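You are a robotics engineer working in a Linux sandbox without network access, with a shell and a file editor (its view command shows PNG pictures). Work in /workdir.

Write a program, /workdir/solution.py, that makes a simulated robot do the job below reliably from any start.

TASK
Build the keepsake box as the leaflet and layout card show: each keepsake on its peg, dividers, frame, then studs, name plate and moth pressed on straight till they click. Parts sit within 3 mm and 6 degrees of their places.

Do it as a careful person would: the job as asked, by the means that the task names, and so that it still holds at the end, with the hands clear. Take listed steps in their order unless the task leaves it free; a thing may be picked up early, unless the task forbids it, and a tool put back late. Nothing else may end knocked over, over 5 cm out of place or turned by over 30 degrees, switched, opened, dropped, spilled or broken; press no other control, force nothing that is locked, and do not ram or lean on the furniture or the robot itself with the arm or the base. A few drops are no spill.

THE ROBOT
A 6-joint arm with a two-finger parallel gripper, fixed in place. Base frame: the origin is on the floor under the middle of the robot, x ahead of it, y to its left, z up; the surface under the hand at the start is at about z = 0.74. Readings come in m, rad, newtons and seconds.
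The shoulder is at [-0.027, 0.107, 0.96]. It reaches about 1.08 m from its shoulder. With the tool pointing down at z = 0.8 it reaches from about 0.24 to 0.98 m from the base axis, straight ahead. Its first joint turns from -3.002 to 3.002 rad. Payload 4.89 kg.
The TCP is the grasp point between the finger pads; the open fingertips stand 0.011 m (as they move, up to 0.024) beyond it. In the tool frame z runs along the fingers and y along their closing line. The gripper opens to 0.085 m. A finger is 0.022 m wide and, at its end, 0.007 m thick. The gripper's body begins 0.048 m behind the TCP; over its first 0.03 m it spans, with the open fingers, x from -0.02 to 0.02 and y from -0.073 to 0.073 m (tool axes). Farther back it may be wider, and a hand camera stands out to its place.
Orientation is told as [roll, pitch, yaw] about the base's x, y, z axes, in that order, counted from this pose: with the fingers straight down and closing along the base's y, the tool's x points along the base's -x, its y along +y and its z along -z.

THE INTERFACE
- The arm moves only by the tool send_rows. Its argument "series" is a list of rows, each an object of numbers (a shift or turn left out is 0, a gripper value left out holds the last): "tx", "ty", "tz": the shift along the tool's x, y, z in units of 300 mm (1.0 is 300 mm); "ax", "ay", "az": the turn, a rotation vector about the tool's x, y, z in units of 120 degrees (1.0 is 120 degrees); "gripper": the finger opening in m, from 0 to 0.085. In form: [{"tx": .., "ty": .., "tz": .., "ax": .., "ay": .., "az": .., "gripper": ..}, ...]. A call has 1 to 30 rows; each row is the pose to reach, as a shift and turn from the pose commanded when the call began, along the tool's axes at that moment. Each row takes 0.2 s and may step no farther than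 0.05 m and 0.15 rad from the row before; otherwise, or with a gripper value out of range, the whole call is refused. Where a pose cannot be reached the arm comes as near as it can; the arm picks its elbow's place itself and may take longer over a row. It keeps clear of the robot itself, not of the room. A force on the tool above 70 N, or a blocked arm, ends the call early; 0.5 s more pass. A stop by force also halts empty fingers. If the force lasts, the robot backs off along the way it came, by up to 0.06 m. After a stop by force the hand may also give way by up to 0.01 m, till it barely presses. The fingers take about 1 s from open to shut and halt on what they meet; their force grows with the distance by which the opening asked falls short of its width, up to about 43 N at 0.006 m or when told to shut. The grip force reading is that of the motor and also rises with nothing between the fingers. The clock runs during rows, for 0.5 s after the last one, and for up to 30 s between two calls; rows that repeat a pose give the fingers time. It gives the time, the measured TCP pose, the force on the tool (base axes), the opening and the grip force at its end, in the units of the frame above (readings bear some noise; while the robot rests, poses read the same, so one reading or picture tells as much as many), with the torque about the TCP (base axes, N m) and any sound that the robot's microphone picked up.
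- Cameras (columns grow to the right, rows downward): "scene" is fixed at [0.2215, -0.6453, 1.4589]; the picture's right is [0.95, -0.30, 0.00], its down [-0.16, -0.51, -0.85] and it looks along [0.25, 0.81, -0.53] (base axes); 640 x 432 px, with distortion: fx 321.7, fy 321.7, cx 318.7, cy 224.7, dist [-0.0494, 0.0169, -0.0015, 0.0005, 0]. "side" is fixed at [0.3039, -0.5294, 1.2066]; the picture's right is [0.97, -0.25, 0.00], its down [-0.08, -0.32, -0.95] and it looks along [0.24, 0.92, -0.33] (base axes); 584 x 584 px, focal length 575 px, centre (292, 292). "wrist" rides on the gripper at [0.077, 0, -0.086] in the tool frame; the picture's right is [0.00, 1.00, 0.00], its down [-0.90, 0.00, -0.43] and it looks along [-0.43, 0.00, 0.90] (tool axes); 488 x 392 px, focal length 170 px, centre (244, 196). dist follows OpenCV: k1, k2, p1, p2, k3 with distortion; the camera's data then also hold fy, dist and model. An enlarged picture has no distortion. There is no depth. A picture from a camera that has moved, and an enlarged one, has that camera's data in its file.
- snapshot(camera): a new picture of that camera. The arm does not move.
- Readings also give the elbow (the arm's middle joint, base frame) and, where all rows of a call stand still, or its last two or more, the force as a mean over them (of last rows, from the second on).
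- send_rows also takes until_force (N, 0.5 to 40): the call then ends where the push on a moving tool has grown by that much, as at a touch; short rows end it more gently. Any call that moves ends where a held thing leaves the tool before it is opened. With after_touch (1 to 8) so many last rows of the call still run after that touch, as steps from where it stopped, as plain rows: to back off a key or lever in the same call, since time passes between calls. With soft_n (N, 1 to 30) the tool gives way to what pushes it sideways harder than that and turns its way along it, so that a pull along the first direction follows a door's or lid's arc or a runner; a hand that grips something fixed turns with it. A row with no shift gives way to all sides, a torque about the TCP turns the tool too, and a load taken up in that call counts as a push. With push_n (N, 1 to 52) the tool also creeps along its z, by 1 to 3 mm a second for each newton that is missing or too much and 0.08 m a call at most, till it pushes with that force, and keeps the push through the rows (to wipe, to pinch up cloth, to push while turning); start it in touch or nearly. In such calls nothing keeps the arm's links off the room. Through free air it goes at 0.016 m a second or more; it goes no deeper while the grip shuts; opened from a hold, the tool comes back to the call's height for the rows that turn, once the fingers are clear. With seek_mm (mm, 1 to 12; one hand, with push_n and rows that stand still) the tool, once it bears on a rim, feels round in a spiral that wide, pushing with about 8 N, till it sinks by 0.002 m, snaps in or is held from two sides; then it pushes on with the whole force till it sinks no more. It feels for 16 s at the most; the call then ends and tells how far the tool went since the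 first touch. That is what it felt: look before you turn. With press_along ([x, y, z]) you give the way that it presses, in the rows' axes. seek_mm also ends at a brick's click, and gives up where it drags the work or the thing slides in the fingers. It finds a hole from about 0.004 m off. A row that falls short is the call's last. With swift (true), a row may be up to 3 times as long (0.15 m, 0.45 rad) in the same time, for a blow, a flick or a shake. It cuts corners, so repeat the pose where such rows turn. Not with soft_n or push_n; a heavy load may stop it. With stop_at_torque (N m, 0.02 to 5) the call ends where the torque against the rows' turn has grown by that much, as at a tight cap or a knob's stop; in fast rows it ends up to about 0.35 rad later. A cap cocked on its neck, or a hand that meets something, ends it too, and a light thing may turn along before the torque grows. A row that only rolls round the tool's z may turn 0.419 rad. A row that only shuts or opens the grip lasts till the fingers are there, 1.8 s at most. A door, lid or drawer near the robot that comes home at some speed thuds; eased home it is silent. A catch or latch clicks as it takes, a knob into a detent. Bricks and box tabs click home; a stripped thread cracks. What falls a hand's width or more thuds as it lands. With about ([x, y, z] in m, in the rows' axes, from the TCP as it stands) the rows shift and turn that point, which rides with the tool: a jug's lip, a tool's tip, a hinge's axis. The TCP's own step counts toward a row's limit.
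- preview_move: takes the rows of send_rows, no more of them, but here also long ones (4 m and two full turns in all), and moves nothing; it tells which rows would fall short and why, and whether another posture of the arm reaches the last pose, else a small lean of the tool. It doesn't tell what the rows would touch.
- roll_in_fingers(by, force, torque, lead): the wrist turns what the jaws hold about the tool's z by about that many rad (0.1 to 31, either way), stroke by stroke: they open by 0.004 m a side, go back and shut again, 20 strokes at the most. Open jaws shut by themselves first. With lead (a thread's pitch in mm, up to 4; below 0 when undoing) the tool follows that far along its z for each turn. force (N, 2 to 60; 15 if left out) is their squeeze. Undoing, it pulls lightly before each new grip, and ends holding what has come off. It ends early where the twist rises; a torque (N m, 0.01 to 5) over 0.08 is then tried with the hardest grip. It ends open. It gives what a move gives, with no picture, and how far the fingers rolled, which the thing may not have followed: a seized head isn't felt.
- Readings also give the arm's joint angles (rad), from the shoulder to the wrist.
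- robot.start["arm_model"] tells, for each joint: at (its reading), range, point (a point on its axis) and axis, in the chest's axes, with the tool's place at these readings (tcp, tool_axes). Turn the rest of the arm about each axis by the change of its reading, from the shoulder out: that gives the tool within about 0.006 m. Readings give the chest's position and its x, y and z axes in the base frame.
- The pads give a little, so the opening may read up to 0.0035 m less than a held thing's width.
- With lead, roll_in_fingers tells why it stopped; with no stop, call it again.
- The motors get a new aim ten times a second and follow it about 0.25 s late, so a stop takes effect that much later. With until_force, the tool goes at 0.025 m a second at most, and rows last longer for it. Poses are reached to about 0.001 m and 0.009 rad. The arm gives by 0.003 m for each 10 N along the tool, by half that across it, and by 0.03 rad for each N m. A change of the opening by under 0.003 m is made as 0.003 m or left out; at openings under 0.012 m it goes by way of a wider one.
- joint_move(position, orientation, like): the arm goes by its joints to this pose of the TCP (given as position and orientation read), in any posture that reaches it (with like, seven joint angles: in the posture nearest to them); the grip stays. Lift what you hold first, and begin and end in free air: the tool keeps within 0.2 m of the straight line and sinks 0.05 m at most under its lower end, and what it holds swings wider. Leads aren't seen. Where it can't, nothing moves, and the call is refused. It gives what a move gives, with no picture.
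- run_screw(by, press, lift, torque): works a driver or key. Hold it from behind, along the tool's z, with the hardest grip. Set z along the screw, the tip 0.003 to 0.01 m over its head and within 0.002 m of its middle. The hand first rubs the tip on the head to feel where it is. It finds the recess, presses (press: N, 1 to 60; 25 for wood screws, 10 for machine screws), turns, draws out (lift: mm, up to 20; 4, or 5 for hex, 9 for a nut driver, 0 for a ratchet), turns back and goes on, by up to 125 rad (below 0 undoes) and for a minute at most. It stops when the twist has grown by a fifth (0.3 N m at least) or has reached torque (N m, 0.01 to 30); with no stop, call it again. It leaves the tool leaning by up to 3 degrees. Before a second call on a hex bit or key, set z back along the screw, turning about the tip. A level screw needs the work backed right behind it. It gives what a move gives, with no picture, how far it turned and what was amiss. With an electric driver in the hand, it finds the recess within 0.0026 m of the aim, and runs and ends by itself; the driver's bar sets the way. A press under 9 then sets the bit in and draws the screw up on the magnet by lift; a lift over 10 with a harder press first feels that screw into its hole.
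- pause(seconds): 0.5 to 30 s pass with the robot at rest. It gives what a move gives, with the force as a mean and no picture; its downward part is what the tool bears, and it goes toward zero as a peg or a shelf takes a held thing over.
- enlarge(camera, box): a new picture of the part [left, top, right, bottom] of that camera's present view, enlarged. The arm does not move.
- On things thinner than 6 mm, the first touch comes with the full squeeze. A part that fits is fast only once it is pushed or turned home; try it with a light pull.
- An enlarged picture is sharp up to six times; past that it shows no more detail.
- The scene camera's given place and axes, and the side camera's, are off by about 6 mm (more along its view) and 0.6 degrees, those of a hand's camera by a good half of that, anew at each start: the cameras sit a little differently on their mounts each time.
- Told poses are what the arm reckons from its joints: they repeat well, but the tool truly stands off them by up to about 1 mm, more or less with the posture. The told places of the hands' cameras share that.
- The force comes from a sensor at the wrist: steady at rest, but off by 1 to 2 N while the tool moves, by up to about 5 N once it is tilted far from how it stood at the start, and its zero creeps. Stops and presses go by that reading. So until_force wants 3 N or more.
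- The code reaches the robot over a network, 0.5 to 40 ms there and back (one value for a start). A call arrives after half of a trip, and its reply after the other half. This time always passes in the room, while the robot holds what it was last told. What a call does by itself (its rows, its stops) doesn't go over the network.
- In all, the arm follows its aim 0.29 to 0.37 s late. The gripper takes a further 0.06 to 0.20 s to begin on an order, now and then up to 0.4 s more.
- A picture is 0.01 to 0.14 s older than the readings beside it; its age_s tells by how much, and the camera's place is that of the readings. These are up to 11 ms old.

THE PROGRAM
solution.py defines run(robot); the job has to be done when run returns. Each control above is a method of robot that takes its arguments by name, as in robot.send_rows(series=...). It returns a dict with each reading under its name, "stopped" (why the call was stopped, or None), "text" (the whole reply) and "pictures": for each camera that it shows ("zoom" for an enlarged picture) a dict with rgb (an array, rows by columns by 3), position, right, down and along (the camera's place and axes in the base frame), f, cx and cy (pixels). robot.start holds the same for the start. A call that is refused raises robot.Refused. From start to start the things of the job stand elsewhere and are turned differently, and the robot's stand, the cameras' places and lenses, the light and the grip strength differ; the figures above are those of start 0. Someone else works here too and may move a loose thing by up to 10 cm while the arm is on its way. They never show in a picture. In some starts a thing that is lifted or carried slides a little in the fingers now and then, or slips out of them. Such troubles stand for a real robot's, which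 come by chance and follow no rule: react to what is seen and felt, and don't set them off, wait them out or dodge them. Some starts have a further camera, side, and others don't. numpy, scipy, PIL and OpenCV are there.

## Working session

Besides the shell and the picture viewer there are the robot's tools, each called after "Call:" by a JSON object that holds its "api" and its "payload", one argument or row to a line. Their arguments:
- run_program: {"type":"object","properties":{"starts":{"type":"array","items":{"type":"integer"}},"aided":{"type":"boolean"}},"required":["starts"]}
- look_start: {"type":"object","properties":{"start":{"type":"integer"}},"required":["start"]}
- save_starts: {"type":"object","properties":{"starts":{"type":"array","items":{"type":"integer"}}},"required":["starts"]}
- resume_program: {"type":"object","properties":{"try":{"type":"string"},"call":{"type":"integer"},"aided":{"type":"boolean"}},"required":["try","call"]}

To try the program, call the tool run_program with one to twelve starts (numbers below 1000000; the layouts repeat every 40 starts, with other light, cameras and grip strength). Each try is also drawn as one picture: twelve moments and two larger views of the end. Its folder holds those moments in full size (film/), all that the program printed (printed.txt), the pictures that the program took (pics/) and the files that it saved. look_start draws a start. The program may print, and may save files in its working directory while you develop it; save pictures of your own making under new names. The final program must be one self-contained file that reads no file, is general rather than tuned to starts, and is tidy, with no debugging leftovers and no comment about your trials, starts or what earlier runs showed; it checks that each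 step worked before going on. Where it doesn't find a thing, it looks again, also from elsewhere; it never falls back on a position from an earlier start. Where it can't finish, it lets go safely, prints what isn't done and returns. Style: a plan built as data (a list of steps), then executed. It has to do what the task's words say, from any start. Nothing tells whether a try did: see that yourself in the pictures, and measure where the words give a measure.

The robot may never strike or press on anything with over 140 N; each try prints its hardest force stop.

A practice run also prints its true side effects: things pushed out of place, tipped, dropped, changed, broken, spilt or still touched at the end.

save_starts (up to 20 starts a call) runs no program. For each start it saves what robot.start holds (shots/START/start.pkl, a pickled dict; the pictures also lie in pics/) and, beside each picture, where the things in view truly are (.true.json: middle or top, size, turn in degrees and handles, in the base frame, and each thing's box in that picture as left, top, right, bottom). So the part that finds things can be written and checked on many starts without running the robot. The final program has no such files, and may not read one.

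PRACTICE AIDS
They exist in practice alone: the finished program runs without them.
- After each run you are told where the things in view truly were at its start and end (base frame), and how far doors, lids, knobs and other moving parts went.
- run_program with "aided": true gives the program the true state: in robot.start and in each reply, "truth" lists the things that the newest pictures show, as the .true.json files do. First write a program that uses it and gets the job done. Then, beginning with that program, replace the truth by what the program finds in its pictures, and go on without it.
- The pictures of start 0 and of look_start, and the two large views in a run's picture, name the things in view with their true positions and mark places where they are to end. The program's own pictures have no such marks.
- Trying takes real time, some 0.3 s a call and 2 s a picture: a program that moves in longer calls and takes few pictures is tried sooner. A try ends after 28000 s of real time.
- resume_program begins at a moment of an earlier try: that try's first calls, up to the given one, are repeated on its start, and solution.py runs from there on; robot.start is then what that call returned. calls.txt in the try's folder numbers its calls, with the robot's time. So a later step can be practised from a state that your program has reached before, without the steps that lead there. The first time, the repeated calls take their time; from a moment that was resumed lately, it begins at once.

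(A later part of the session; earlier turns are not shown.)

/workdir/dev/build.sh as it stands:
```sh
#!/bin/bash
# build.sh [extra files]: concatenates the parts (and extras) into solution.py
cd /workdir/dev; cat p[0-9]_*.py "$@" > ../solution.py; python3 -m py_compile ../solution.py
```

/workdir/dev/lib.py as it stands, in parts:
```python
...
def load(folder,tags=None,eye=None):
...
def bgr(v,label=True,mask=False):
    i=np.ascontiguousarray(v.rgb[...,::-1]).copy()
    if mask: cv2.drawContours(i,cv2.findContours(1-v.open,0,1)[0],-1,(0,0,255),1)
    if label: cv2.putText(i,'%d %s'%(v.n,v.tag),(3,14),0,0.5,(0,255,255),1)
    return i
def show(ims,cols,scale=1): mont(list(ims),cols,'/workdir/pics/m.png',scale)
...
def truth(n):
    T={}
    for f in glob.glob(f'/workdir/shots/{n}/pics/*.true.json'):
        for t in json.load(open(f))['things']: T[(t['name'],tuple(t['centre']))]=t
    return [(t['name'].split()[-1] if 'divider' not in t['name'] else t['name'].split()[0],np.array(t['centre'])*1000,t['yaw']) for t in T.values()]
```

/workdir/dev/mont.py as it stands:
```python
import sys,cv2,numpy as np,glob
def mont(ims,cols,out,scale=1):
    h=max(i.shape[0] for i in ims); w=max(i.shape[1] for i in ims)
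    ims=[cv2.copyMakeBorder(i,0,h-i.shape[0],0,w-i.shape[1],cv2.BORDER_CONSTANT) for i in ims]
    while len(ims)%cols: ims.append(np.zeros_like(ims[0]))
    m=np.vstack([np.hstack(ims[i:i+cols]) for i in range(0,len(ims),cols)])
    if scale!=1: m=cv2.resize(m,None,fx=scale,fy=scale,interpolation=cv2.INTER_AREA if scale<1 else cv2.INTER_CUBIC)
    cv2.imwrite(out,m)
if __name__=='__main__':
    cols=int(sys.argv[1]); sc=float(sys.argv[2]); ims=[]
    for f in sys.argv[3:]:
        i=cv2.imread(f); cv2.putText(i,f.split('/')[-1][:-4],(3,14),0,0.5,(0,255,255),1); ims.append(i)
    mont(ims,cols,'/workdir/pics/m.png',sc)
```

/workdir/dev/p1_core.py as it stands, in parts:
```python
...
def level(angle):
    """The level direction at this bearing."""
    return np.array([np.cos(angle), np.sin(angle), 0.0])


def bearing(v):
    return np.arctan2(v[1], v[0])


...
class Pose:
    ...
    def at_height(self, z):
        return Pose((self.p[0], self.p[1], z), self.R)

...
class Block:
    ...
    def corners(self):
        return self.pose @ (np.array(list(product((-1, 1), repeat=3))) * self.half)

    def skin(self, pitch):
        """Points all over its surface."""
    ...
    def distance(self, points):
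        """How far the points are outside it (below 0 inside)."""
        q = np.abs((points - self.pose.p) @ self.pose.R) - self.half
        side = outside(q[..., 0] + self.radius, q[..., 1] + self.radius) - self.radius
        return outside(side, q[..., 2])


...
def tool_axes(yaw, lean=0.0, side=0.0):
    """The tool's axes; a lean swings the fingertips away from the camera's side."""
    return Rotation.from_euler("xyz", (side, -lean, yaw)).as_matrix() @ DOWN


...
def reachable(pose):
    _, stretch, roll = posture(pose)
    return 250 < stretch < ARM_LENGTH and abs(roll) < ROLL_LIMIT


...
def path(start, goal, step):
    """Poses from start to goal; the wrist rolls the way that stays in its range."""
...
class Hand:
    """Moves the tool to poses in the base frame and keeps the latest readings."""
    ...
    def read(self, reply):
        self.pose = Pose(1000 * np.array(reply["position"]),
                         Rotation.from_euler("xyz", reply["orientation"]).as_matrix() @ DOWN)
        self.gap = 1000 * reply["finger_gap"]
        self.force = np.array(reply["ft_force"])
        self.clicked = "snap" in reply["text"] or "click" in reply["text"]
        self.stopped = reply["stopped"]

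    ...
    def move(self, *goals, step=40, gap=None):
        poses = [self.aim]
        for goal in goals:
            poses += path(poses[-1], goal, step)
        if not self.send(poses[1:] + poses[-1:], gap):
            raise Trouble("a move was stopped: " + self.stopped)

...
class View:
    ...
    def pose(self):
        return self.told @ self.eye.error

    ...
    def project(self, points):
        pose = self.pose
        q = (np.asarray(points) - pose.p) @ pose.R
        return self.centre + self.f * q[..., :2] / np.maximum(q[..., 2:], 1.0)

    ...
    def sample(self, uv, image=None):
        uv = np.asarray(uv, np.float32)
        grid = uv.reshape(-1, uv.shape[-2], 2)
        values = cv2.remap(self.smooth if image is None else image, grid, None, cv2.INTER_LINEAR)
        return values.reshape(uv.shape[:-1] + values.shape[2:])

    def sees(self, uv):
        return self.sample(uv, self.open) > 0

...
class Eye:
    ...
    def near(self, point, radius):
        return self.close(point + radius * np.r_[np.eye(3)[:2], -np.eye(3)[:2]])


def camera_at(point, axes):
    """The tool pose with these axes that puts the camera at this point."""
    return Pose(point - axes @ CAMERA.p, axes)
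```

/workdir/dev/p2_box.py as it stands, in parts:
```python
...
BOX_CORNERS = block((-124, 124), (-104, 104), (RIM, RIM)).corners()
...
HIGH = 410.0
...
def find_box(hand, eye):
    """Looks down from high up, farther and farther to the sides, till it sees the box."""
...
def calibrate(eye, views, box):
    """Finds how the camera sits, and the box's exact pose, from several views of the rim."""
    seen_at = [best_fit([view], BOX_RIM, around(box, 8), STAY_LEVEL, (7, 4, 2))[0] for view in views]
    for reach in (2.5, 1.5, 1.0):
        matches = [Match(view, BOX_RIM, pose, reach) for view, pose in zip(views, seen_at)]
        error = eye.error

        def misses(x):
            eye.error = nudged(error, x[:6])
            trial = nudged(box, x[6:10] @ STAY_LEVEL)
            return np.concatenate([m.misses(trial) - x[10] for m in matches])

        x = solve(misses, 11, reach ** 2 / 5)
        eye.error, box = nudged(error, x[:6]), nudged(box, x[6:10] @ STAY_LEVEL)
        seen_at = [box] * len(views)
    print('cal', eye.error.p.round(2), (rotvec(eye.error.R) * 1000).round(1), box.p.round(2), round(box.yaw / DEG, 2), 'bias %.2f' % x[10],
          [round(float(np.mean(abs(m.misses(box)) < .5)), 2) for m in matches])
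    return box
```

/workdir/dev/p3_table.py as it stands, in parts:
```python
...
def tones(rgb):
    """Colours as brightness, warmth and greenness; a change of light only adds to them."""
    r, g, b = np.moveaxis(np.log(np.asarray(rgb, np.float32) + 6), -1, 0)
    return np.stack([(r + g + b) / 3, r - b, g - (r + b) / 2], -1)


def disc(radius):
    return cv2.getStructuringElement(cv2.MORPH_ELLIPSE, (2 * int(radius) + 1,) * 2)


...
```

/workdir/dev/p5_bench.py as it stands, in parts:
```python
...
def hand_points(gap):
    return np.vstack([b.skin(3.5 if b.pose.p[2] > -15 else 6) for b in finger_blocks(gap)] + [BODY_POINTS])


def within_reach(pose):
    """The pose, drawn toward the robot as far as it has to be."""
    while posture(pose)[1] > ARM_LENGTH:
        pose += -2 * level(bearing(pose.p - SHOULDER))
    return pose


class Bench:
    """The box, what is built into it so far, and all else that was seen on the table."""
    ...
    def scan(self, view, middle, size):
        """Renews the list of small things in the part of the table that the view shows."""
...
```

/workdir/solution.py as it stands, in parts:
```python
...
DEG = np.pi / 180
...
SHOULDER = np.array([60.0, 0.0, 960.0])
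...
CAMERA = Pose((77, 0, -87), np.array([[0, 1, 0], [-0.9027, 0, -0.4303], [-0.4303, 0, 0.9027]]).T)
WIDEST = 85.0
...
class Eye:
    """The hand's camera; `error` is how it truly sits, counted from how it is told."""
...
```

```bash
cd /workdir/dev; cat p5_bench.py; echo -----; cat shim.py; echo -----; cat lib.py; echo -----; cat t_survey.py; echo ----
```

```text
# ---------------------------------------------------------------- what stands on the table

def clearance(points, blocks, enough=20.0):
    """The least distance from the points to the blocks, up to `enough`."""
    low, high = points.min(0), points.max(0)
    for b in blocks:
        extent = np.abs(b.pose.R) @ b.half + max(enough, 0)
        if (b.pose.p - extent < high).all() and (b.pose.p + extent > low).all():
            enough = min(enough, b.distance(points).min())
    return enough


BODY_POINTS = np.vstack([b.skin(12) for b in BODY_BLOCKS])


@lru_cache(maxsize=None)
def hand_points(gap):
    return np.vstack([b.skin(3.5 if b.pose.p[2] > -15 else 6) for b in finger_blocks(gap)] + [BODY_POINTS])


def within_reach(pose):
    """The pose, drawn toward the robot as far as it has to be."""
    while posture(pose)[1] > ARM_LENGTH:
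        pose += -2 * level(bearing(pose.p - SHOULDER))
    return pose


class Bench:
    """The box, what is built into it so far, and all else that was seen on the table."""

    def __init__(self, box, table_tone):
        self.box, self.table_tone = box, table_tone
        self.z = box.p[2]
        self.sheet = Sheet(box @ Pose((0, 120, 0)), (1400, 800), 2.0)
        self.bare = self.rack = None
        self.boards, self.built, self.loose, self.blobs = [], [], [], []

    def fixed_blocks(self):
        blocks = self.boards + [b.moved(self.box) for b in BOX_BLOCKS]
        if self.rack:
            blocks.append(block((-23, 23), (-68, 68), (0, 17)).moved(self.rack))
        return blocks

    def blocks(self, without=None):
        parts = [part for part in self.built + self.loose if part is not without]
        return self.fixed_blocks() + [b for part in parts for b in part.blocks()] + [b.block() for b in self.blobs]

    def map_out(self, views):
        """Finds the table, the leaflet, the card, the rack and the frame in wide views."""
        self.bare, differs = overview(self.sheet, views, self.table_tone)
        self.boards = find_boards(self.sheet, self.bare, differs)
        yaws = np.arange(0, 180, 3) * DEG
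        if self.rack is None:
            rack, score = spot(self.sheet, np.clip(differs[..., 1], 0, 0.6), rack_pattern, 120, yaws)
            self.rack = rack if score > 0.55 else None
        if not any(part.kind is FRAME for part in self.built):
            frame, score = spot(self.sheet, tealness(differs), frame_pattern, 165, yaws)
            self.loose = [part for part in self.loose if part.kind is not FRAME] + [Part(FRAME, frame)] * (score > 0.6)

    def scan(self, view, middle, size):
        """Renews the list of small things in the part of the table that the view shows."""
        sheet = Sheet(flat((*middle[:2], self.z + 10), self.box.yaw), size, 1.0)
        colours, shown = sheet.draw(view)
        differs, stands_out = against_table(colours, shown, self.table_tone, sheet.cell)
        known = self.fixed_blocks() + [b for part in self.loose for b in part.blocks()]
        if self.rack and not any(part.kind in (LONG, SHORT) for part in self.built + self.loose):
            known.append(block((-102, 102), (-58, 58), (0, 37)).moved(self.rack))
        known += [b for part in self.built for b in part.blocks()]
        hidden = Body([Block(b.pose, b.half + 2.5).corners() for b in known]).mask(view, Pose())
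        hidden = view.sample(view.project(sheet.points()), hidden) > 0
        found = [b for b in find_blobs(view, sheet, differs, stands_out & ~hidden, shown) if self.on_table(b.pose.p)]
        in_view = cv2.erode((shown & ~hidden).astype(np.uint8), disc(16), borderValue=0)
        for old in self.blobs[:]:
            twin = min(found, key=lambda new: apart(new.pose.p, old.pose.p), default=None)
            if twin and apart(twin.pose.p, old.pose.p) < 14:
                twin.is_not = old.is_not
                self.blobs.remove(old)
            elif sheet.value(in_view, old.pose.p):
                self.blobs.remove(old)
        self.blobs += found

    def on_table(self, point):
        """Whether bare table was seen on both sides of the point, one way or the other."""
        sides = [[any(self.sheet.value(self.bare, point + s * d * way) for d in range(12, 60, 4)) for s in (-1, 1)]
                 for way in self.box.R.T[:2]]
        return np.sum(sides) >= 2

    def free_spots(self, near, radius):
        """Places with bare table all round, the nearest first."""
        room = cv2.distanceTransform(self.bare, cv2.DIST_L2, 3)[::10, ::10] * self.sheet.cell
        blocks = self.blocks()
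        spots = [p for p in self.sheet.points()[::10, ::10][room > radius]
                 if 480 < apart(p, SHOULDER) < 860 and clearance(p[None] + 5 * Z, blocks, radius) >= radius]
        return sorted(spots, key=lambda p: apart(p, near))


-----


# ======== dev shim
import pickle as _pk, atexit as _ae
_VIEWS=[]; _TAG=['']
_vi=View.__init__
def _init(self,picture,hand,eye):
    _vi(self,picture,hand,eye); self.n=len(_VIEWS)
    with open('views.pkl','ab') as f:
        _pk.dump(dict(tag=_TAG[0],pic={k:(cv2.imencode('.png',v)[1] if k=='rgb' else v) for k,v in picture.items()},p=hand.pose.p,R=hand.pose.R,gap=hand.gap,ep=eye.error.p,eR=eye.error.R),f)
    _VIEWS.append(1)
View.__init__=_init
-----
import glob,pickle,sys,os,json
for _f in sorted(glob.glob('/workdir/dev/p[0-9]_*.py')): exec(compile(open(_f).read(),_f,'exec'))
sys.path.insert(0,'/workdir/dev')
from mont import mont
np.set_printoptions(precision=2,suppress=True,linewidth=170)
class O: pass
def load(folder,tags=None,eye=None):
    out=[]; n=0
    with open(folder+'/views.pkl','rb') as f:
        while True:
            try: d=pickle.load(f)
            except EOFError: break
            n+=1
            if tags is not None and not (tags(n-1,d['tag']) if callable(tags) else (d['tag'] in tags or n-1 in tags)): continue
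            h=O(); h.pose=Pose(d['p'],d['R']); h.gap=d['gap']; e=eye or O()
            if eye is None: e.error=Pose(d['ep'],d['eR'])
            d['pic']['rgb']=cv2.imdecode(d['pic']['rgb'],1)
            v=View(d['pic'],h,e); v.tag=d['tag']; v.n=n-1; out.append(v)
    return out
def bgr(v,label=True,mask=False):
    i=np.ascontiguousarray(v.rgb[...,::-1]).copy()
    if mask: cv2.drawContours(i,cv2.findContours(1-v.open,0,1)[0],-1,(0,0,255),1)
    if label: cv2.putText(i,'%d %s'%(v.n,v.tag),(3,14),0,0.5,(0,255,255),1)
    return i
def show(ims,cols,scale=1): mont(list(ims),cols,'/workdir/pics/m.png',scale)
def old(run,idx):
    """views of the early experiments on start 0"""
    G=pickle.load(open(f'/workdir/runs/{run}_start0/geo.pkl','rb')); out=[]
    for i in idx:
        tag,pic,r=G[i]; rob=O(); rob.start=dict(r or G[0][2]); h=Hand(rob); e=O(); e.error=Pose((-1.57,1.51,-3.56+0.5),turn(np.array([-0.1,3.9,1.9])/1000))
        v=View(pic,h,e); v.tag=tag; v.n=i; out.append(v)
    return out
def grid(v,pose,size,cell,step=10,gain=1):
    sh=Sheet(pose,size,cell); c,ok=sh.draw(v); im=np.ascontiguousarray(np.clip(c*gain,0,255)[::-1,:,::-1].astype(np.uint8)); h,w=im.shape[:2]; o=im.copy()
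    for x in np.arange(-1000,1000,step):
        u=int(round((w-1)/2+x/cell)); r=int(round((h-1)/2-x/cell))
        cv2.line(o,(u,0),(u,h),(0,0,255) if x==0 else (255,255,0),1); cv2.line(o,(0,r),(w,r),(0,0,255) if x==0 else (255,255,0),1)
        cv2.putText(im,'%d'%x,(u+2,h-3),0,0.35,(0,255,255),1); cv2.putText(im,'%d'%x,(2,r-2),0,0.35,(0,255,255),1)
    return cv2.addWeighted(im,0.7,o,0.3,0)
def draw(im,v,shape,pose,col=(0,255,0)):
    for u in v.project(pose@shape.outline(v,pose)[0]): cv2.circle(im,tuple(np.round(u*8).astype(int)),6,col,-1,cv2.LINE_AA,3)
    return im
def getbox(f):
    b=pickle.load(open(f+'/box2.pkl','rb')); e=O(); e.error=Pose(b['ep'],b['eR']); return Pose(b['p'],b['R']),e
def truth(n):
    T={}
    for f in glob.glob(f'/workdir/shots/{n}/pics/*.true.json'):
        for t in json.load(open(f))['things']: T[(t['name'],tuple(t['centre']))]=t
    return [(t['name'].split()[-1] if 'divider' not in t['name'] else t['name'].split()[0],np.array(t['centre'])*1000,t['yaw']) for t in T.values()]
-----
def run(robot):
    hand=Hand(robot); eye=Eye(robot,hand)
    _TAG[0]='find'; box=find_box(hand,eye)
    _TAG[0]='cal'; box=calibrate(hand,eye,box)
    _TAG[0]='survey'
    hand.move(hand.pose.at_height(HIGH-87))
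    for x,y in ((0,-60),(-330,-60),(-300,110),(0,150),(300,110),(330,-60)):
        spot=box@(x,y,0); cam=spot+(HIGH-TABLE)*Z
        while not reachable(camera_at(cam,tool_axes(box.yaw+np.pi/2))): cam=cam-10*level(bearing(cam))
        hand.move(camera_at(cam,tool_axes(box.yaw+np.pi/2)))
        eye.wide()
        eye.close([box@(x+a,y+b,0) for a in (-210,210) for b in (-130,170)])
    _pk.dump(dict(p=box.p,R=box.R,truth=robot.start.get('truth')),open('box.pkl','wb'))
----
```

View /workdir/start0/pics/000_side.png

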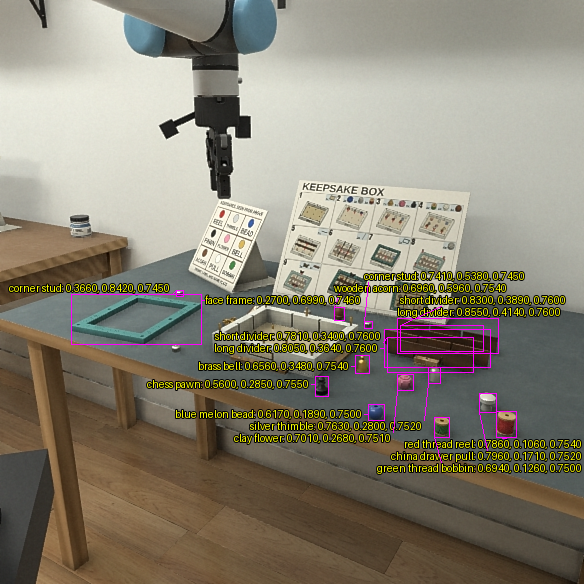

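```bash
cd /workdir; ls; ls runs; ls runs/015_start0 runs/009_start0; cat dev/mont.py; python3 - <<'E'
exec(open('/workdir/dev/lib.py').read())
for t in truth(0): print(t)
import json
print(open(glob.glob('/workdir/shots/0/pics/*scene*.true.json')[0]).read()[:1500])
E
```

```text
__pycache__
dev
pics
runs
shots
solution.py
start0
002_start0
003_start0
004_start0
005_start0
006_start0
007_start0
008_start0
009_start0
010_start0
011_start0
012_start0
013_start1
013_start12
013_start13
013_start14
013_start2
013_start3
013_start5
013_start7
014_start0
015_start0
015_start1
015_start10
015_start14
015_start15
015_start19
015_start5
015_start8
runs/009_start0:
calls.txt
film
film.png
geo.pkl
pics
printed.txt
solution.py

runs/015_start0:
box.pkl
box2.pkl
calls.txt
film
film.png
pics
printed.txt
solution.py
views.pkl
import sys,cv2,numpy as np,glob
def mont(ims,cols,out,scale=1):
    h=max(i.shape[0] for i in ims); w=max(i.shape[1] for i in ims)
    ims=[cv2.copyMakeBorder(i,0,h-i.shape[0],0,w-i.shape[1],cv2.BORDER_CONSTANT) for i in ims]
    while len(ims)%cols: ims.append(np.zeros_like(ims[0]))
    m=np.vstack([np.hstack(ims[i:i+cols]) for i in range(0,len(ims),cols)])
    if scale!=1: m=cv2.resize(m,None,fx=scale,fy=scale,interpolation=cv2.INTER_AREA if scale<1 else cv2.INTER_CUBIC)
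    cv2.imwrite(out,m)
if __name__=='__main__':
    cols=int(sys.argv[1]); sc=float(sys.argv[2]); ims=[]
    for f in sys.argv[3:]:
        i=cv2.imread(f); cv2.putText(i,f.split('/')[-1][:-4],(3,14),0,0.5,(0,255,255),1); ims.append(i)
    mont(ims,cols,'/workdir/pics/m.png',sc)
('long', array([805., 364., 760.]), -45.0)
('short', array([781., 340., 760.]), -45.0)
('long', array([855., 414., 760.]), -45.0)
('short', array([830., 389., 760.]), -45.0)
('reel', array([786., 106., 754.]), -2.0)
('thimble', array([763., 280., 752.]), -10.0)
('bead', array([617., 189., 750.]), 100.0)
('pawn', array([560., 285., 755.]), -172.0)
('flower', array([701., 268., 751.]), -169.0)
('bell', array([656., 348., 754.]), -34.0)
('acorn', array([696., 596., 754.]), -41.0)
('pull', array([796., 171., 752.]), -158.0)
('bobbin', array([694., 126., 750.]), -178.0)
('frame', array([270., 699., 746.]), 54.0)
('stud', array([366., 842., 745.]), 40.0)
('stud', array([741., 538., 745.]), 121.0)
{"time_s": 0.0, "things": [{"name": "long divider", "centre": [0.805, 0.364, 0.76], "size": [0.199, 0.003, 0.031], "yaw": -45.0, "tilt": 0, "foot_top_z": [0.745, 0.776], "box": [358, 213, 405, 232]}, {"name": "short divider", "centre": [0.781, 0.34, 0.76], "size": [0.159, 0.003, 0.031], "yaw": -45.0, "tilt": 0, "foot_top_z": [0.745, 0.776], "box": [360, 218, 398, 234]}, {"name": "long divider", "centre": [0.855, 0.414, 0.76], "size": [0.199, 0.003, 0.031], "yaw": -45.0, "tilt": 0, "foot_top_z": [0.745, 0.776], "box": [364, 206, 409, 223]}, {"name": "short divider", "centre": [0.83, 0.389, 0.76], "size": [0.159, 0.003, 0.031], "yaw": -45.0, "tilt": 0, "foot_top_z": [0.745, 0.776], "box": [366, 210, 403, 224]}, {"name": "red thread reel", "centre": [0.786, 0.106, 0.754], "size": [0.024, 0.024, 0.028], "yaw": -2.0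, "tilt": 0, "foot_top_z": [0.74, 0.768], "box": [405, 256, 414, 267]}, {"name": "silver thimble", "centre": [0.763, 0.28, 0.752], "size": [0.02, 0.02, 0.023], "yaw": -10.0, "tilt": 0, "foot_top_z": [0.74, 0.763], "box": [378, 233, 383, 240]}, {"name": "blue melon bead", "centre": [0.617, 0.189, 0.75], "size": [0.024, 0.024, 0.02], "yaw": 100.0, "tilt": 0, "foot_top_z": [0.74, 0.76], "box": [351, 254, 358, 261]}, {"name": "chess pawn", "centre": [0.56, 0.285, 0.755], "size": [0.022, 0.022, 0.029], "yaw": -172.0, "tilt": 0, "foot_top_z": [0.74, 0.769], "box": [328, 240, 334, 249]}, {"name": "clay flower", "centre": [0.701, 0.268, 0.751], "size": [0.024, 0.024, 0.023], "y
```

```bash
cd /workdir/dev; python3 - <<'E'
import re
s=open('p2_box.py').read()
i=s.index("    print('cal'"); j=s.index("    return box\n",i)
s=s[:i]+s[j:]
open('p2_box.py','w').write(s)
s=open('p5_bench.py').read()
s=s.replace('''    def map_out(self, views):''','''    def headroom(self, points):
        """How high the lowest of the points is over whatever is, or may be put, under or near it."""
        tops = np.vstack([b.skin(6) for b in self.blocks() if b.corners()[:, 2].max() > self.z + TALLEST])
        cells = [tuple(((p[:, :2] - self.box.p[:2]) // 6 + 200).astype(int).clip(0, 399).T) for p in (tops, points)]
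        heights = np.full((400, 400), self.z + TALLEST)
        np.maximum.at(heights, cells[0], tops[:, 2])
        return (points[:, 2] - cv2.dilate(heights, disc(3))[cells[1]]).min()

    def map_out(self, views):''')
s=s.replace('''def clearance(points''','''TALLEST = 30.0


def clearance(points''')
open('p5_bench.py','w').write(s)
E
cat > p6_look.py <<'E'
# ---------------------------------------------------------------- moving about and looking

CALIBRATION_VIEWS = (((0, -40, 330), (90, 0, 0)), ((30, 0, 300), (10, 0, 22)), ((-30, 0, 300), (10, 10, -22)),
                     ((0, -30, 300), (90, -15, 0)), ((30, 0, 300), (170, 10, 22)), ((-30, 0, 300), (170, 0, -22)),
                     ((0, -20, 220), (90, 5, 0)))
TILES = ((-135, -60), (-405, -60), (-405, 200), (-135, 200), (135, 200), (405, 200), (405, -60), (135, -60))
TILE = (350, 330)


class Scout:
    """Carries the hand over the table and finds things with its camera."""

    def __init__(self, robot):
        self.hand = Hand(robot)
        self.eye = Eye(robot, self.hand)
        self.bench = None
        self.held = None

    def travel(self, goal, gap=None):
        """Goes up, over everything on the way, and down to the goal."""
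        hand = self.hand
        points = hand_points(round(max(hand.gap, gap or 0)))[::5]
        if self.held:
            points = np.vstack([points] + [b.skin(6) for b in self.held.blocks()])
        ends = [hand.aim, goal]
        for _ in range(3):
            line = path(*ends, 12)
            lack = 12 - self.bench.headroom(np.vstack([pose @ points for pose in ends[:1] + line]))
            if lack < 1:
                break
            low = min(pose.p[2] for pose in ends)
            line = [pose.at_height(low) for pose in ends[:1] + line]
            cruise = low + 12 - self.bench.headroom(np.vstack([pose @ points for pose in line]))
            ends = [within_reach(pose.at_height(max(pose.p[2], cruise))) for pose in ends]
        step = 25 if self.held else 40
        if ends[0].p[2] > hand.aim.p[2] + 1:
            hand.move(ends[0], step=step)
        hand.move(ends[1], ends[1], goal, step=step, gap=gap)

    def look_from_above(self, point, height):
        """Brings the camera to where it has a clear view of the point from about this height."""
        blocks = self.bench.blocks()
        others = [b for b in blocks if b.distance(point + 10 * Z) > 0]
        outward = bearing(point - SHOULDER)
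        choices = sorted(product(range(-150, 151, 30), (0, 15, 30), (0.3, 0.5, 0.7), (0, 50, 120)),
                         key=lambda c: abs(c[0]) / 60 + c[1] / 30 + 6 * c[2] + c[3] / 20)
        for yaw, lean, slant, higher in choices:
            way = outward + yaw * DEG
            sight = (height + higher) * (Z - slant * level(way))
            tool = camera_at(point + sight, tool_axes(way, lean * DEG))
            if (reachable(tool) and clearance(tool @ hand_points(WIDEST), blocks) >= 15
                    and clearance(point + np.linspace(12, 100, 20)[:, None] * sight / sight[2], others) > 9):
                return self.travel(tool, WIDEST)
        self.travel(within_reach(camera_at(point + HIGH * Z, tool_axes(outward))), WIDEST)

    def get_bearings(self):
        """Finds the box, and from several views of it how the camera sits."""
        hand, eye = self.hand, self.eye
        box = find_box(hand, eye)
        views = []
        for place, (yaw, lean, side) in CALIBRATION_VIEWS:
            hand.move(camera_at(box @ place, tool_axes(box.yaw + yaw * DEG, lean * DEG, side * DEG)))
            views.append(eye.close(box @ BOX_CORNERS))
        box = calibrate(eye, views, box)
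        ring = box @ np.array(list(product(range(-150, 151, 5), (-130, 130), (0,))))
        view = eye.wide()
        self.bench = Bench(box, np.median(tones(view.sample(view.project(ring))), axis=0))
        hand.move(hand.aim.at_height(box.p[2] + HIGH + CAMERA.p[2]))

    def survey(self):
        """Looks over the whole table, tile by tile."""
        box, wide, close = self.bench.box, [], []
        for x, y in TILES:
            self.travel(within_reach(camera_at(box @ (x, y - 30, HIGH), tool_axes(box.yaw + np.pi / 2))), WIDEST)
            wide.append(self.eye.wide())
            close.append(self.eye.close(box @ ((x, y, 0) + np.array(list(product((-1, 1), (-1, 1), (0,)))) * (*TILE, 0) / 2)))
        self.bench.map_out(wide)
        for (x, y), view in zip(TILES, close):
            self.bench.scan(view, box @ (x, y, 0), TILE)


E
cat > t_look.py <<'E'
def run(robot):
    s=Scout(robot); _TAG[0]='cal'; s.get_bearings(); b=s.bench
    _TAG[0]='survey'; s.survey()
    _pk.dump(dict(p=b.box.p,R=b.box.R,ep=s.eye.error.p,eR=s.eye.error.R,tone=b.table_tone),open('box2.pkl','wb'))
    print(len(b.blobs),'blobs',len(b.boards)//2,'boards', b.rack is not None, len(b.loose))
    for bl in sorted(b.blobs,key=lambda q:bearing(q.pose.p)):
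        p=np.r_[bl.pose.p[:2],b.z]
        s.look_from_above(p,190); _TAG[0]='near %.1f %.1f'%tuple(p[:2]); s.eye.near(p+10*Z,85)
        _TAG[0]='close %.1f %.1f'%tuple(p[:2]); s.eye.near(p+10*Z,40)
    if b.rack:
        s.look_from_above(b.rack.p,260); _TAG[0]='rack'; s.eye.near(b.rack.p+20*Z,125)
    for f in b.loose:
        s.look_from_above(f.pose.p,300); _TAG[0]='frame'; s.eye.near(f.pose.p,170)
E
./build.sh shim.py t_look.py && echo ok
```

```text
ok
```

Call:
{"api": "run_program", "payload": {
  "starts": [0,6]
}}

```text
start 0: the program ran to its end; ended at 93 s after 93 calls; force stops 0; side effects: none; picture: runs/016_start0/film.png
truly, at the start (base frame, m): long divider middle [0.805, 0.364, 0.76], turned -45.0 degrees; short divider middle [0.781, 0.34, 0.76], turned -45.0 degrees; long divider middle [0.855, 0.414, 0.76], turned -45.0 degrees; short divider middle [0.83, 0.389, 0.76], turned -45.0 degrees; red thread reel middle [0.786, 0.106, 0.754], turned -2.0 degrees; silver thimble middle [0.763, 0.28, 0.752], turned -10.0 degrees; blue melon bead middle [0.617, 0.189, 0.75], turned 100.0 degrees; chess pawn middle [0.56, 0.285, 0.755], turned -172.0 degrees; clay flower middle [0.701, 0.268, 0.751], turned -169.0 degrees; brass bell middle [0.656, 0.348, 0.754], turned -34.0 degrees; wooden acorn middle [0.696, 0.596, 0.754], turned -41.0 degrees; china drawer pull middle [0.796, 0.171, 0.752], turned -158.0 degrees; green thread bobbin middle [0.694, 0.126, 0.75], turned -178.0 degrees; face frame middle [0.27, 0.699, 0.746], turned 54.0 degrees; corner stud middle [0.366, 0.842, 0.745], turned 40.0 degrees; corner stud middle [0.741, 0.538, 0.745], turned 121.0 degrees
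truly, at the end (base frame, m): long divider middle [0.805, 0.364, 0.76], turned -45.0 degrees; short divider middle [0.781, 0.34, 0.76], turned -45.0 degrees; long divider middle [0.855, 0.414, 0.76], turned -45.0 degrees; short divider middle [0.83, 0.389, 0.76], turned -45.0 degrees; red thread reel middle [0.786, 0.106, 0.754], turned -2.0 degrees; silver thimble middle [0.763, 0.28, 0.752], turned -10.0 degrees; blue melon bead middle [0.617, 0.189, 0.75], turned 100.0 degrees; chess pawn middle [0.486, 0.352, 0.755], turned -171.0 degrees; clay flower middle [0.701, 0.268, 0.751], turned -169.0 degrees; brass bell middle [0.656, 0.348, 0.754], turned -34.0 degrees; wooden acorn middle [0.696, 0.596, 0.754], turned -41.0 degrees; china drawer pull middle [0.796, 0.171, 0.752], turned -158.0 degrees; green thread bobbin middle [0.694, 0.126, 0.75], turned -178.0 degrees; face frame middle [0.27, 0.699, 0.746], turned 54.0 degrees; corner stud middle [0.366, 0.842, 0.745], turned 40.0 degrees; corner stud middle [0.636, 0.637, 0.745], turned -133.0 degrees
15 blobs 2 boards True 1

start 6: the program ran to its end; ended at 78 s after 75 calls; force stops 0; side effects: none; picture: runs/016_start6/film.png
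truly, at the start (base frame, m): long divider middle [0.911, 0.329, 0.76], turned -45.0 degrees; short divider middle [0.887, 0.304, 0.76], turned -45.0 degrees; long divider middle [0.961, 0.378, 0.76], turned -45.0 degrees; short divider middle [0.936, 0.354, 0.76], turned -45.0 degrees; red thread reel middle [0.766, 0.192, 0.754], turned -61.0 degrees; silver thimble middle [0.835, 0.244, 0.752], turned -37.0 degrees; blue melon bead middle [0.817, 0.302, 0.75], turned -124.0 degrees; chess pawn middle [0.816, 0.159, 0.755], turned -178.0 degrees; clay flower middle [0.606, 0.272, 0.751], turned -84.0 degrees; brass bell middle [0.713, 0.226, 0.754], turned -151.0 degrees; wooden acorn middle [0.843, 0.12, 0.754], turned -113.0 degrees; china drawer pull middle [0.513, 0.403, 0.752], turned 28.0 degrees; green thread bobbin middle [0.854, 0.425, 0.75], turned 134.0 degrees; face frame middle [0.371, 0.656, 0.746], turned 143.0 degrees; corner stud middle [0.578, 0.567, 0.745], turned 170.0 degrees; corner stud middle [0.65, 0.63, 0.745], turned -129.0 degrees
truly, at the end (base frame, m): long divider middle [0.911, 0.329, 0.76], turned -45.0 degrees; short divider middle [0.887, 0.304, 0.76], turned -45.0 degrees; long divider middle [0.961, 0.378, 0.76], turned -45.0 degrees; short divider middle [0.936, 0.354, 0.76], turned -45.0 degrees; red thread reel middle [0.766, 0.192, 0.754], turned -61.0 degrees; silver thimble middle [0.835, 0.244, 0.752], turned -37.0 degrees; blue melon bead middle [0.817, 0.302, 0.75], turned -124.0 degrees; chess pawn middle [0.816, 0.159, 0.755], turned -178.0 degrees; clay flower middle [0.606, 0.272, 0.751], turned -84.0 degrees; brass bell middle [0.713, 0.226, 0.754], turned -151.0 degrees; wooden acorn middle [0.843, 0.12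, 0.754], turned -113.0 degrees; china drawer pull middle [0.513, 0.403, 0.752], turned 28.0 degrees; green thread bobbin middle [0.854, 0.425, 0.75], turned 134.0 degrees; face frame middle [0.371, 0.656, 0.746], turned 143.0 degrees; corner stud middle [0.578, 0.567, 0.745], turned 170.0 degrees; corner stud middle [0.65, 0.63, 0.745], turned -129.0 degrees
9 blobs 0 boards True 1
```

```bash
cd /workdir; python3 - <<'E'
exec(open('/workdir/dev/lib.py').read())
V=load('runs/016_start6',['survey'])
show([bgr(v) for v in V],4,0.8)
print(pickle.load(open('runs/016_start6/box2.pkl','rb')))
E
```

```text
{'p': array([653.7 , 441.41, 739.43]), 'R': array([[ 0.71,  0.71,  0.  ],
       [-0.71,  0.71,  0.  ],
       [ 0.  ,  0.  ,  1.  ]]), 'ep': array([-0.75, -1.24, -3.83]), 'eR': array([[ 1.,  0., -0.],
       [-0.,  1., -0.],
       [ 0.,  0.,  1.]]), 'tone': array([2.87, 0.  , 0.01], dtype=float32)}
```

View /workdir/pics/m.png

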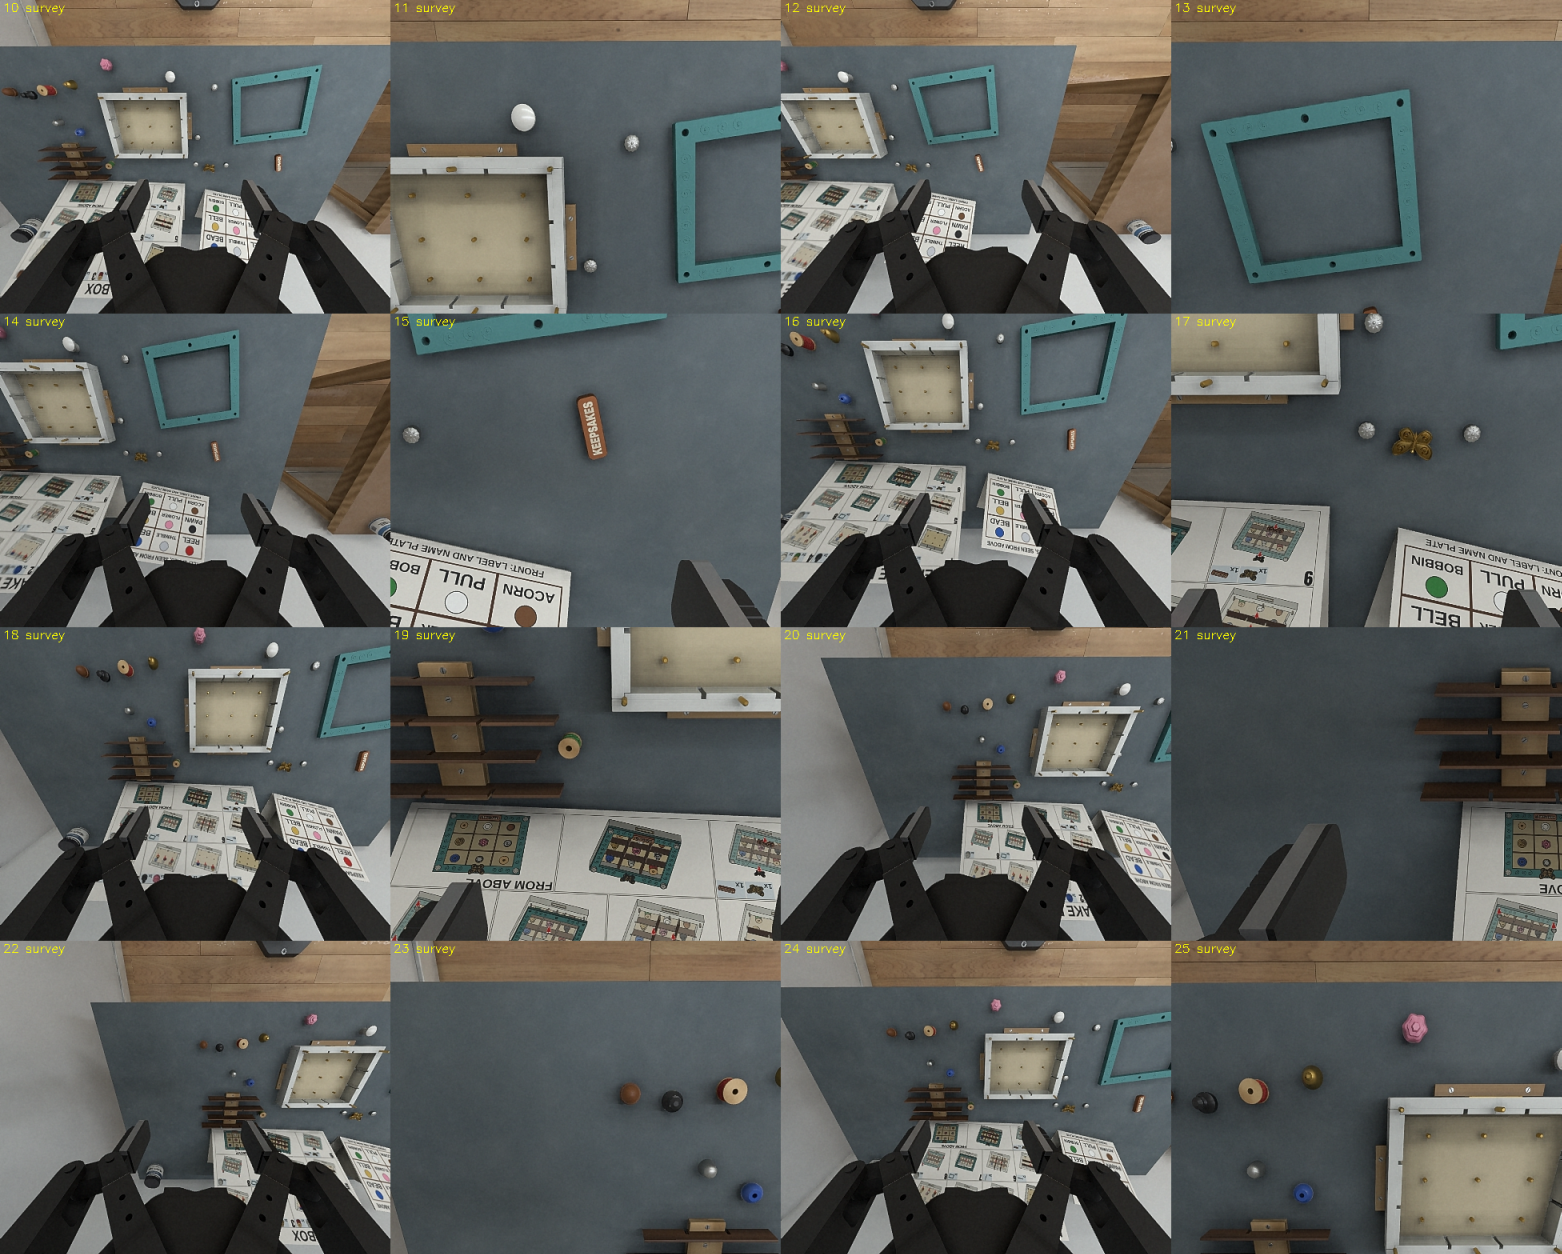

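```bash
cd /workdir/dev; python3 - <<'E'
s=open('p6_look.py').read()
s=s.replace('''        ring = box @ np.array(list(product(range(-150, 151, 5), (-130, 130), (0,))))
        view = eye.wide()
        self.bench = Bench(box, np.median(tones(view.sample(view.project(ring))), axis=0))
        hand.move(hand.aim.at_height(box.p[2] + HIGH + CAMERA.p[2]))
''','''        hand.move(camera_at(box @ (0, -30, HIGH), tool_axes(box.yaw + np.pi / 2)))
        view = eye.wide()
        ring = view.project(box @ np.array(list(product(range(-150, 151, 5), (-130, 130), (0,)))))
        self.bench = Bench(box, np.median(tones(view.sample(ring)[view.sees(ring)]), axis=0))
''')
open('p6_look.py','w').write(s)
E
./build.sh shim.py t_look.py && echo ok
```

```text
ok
```

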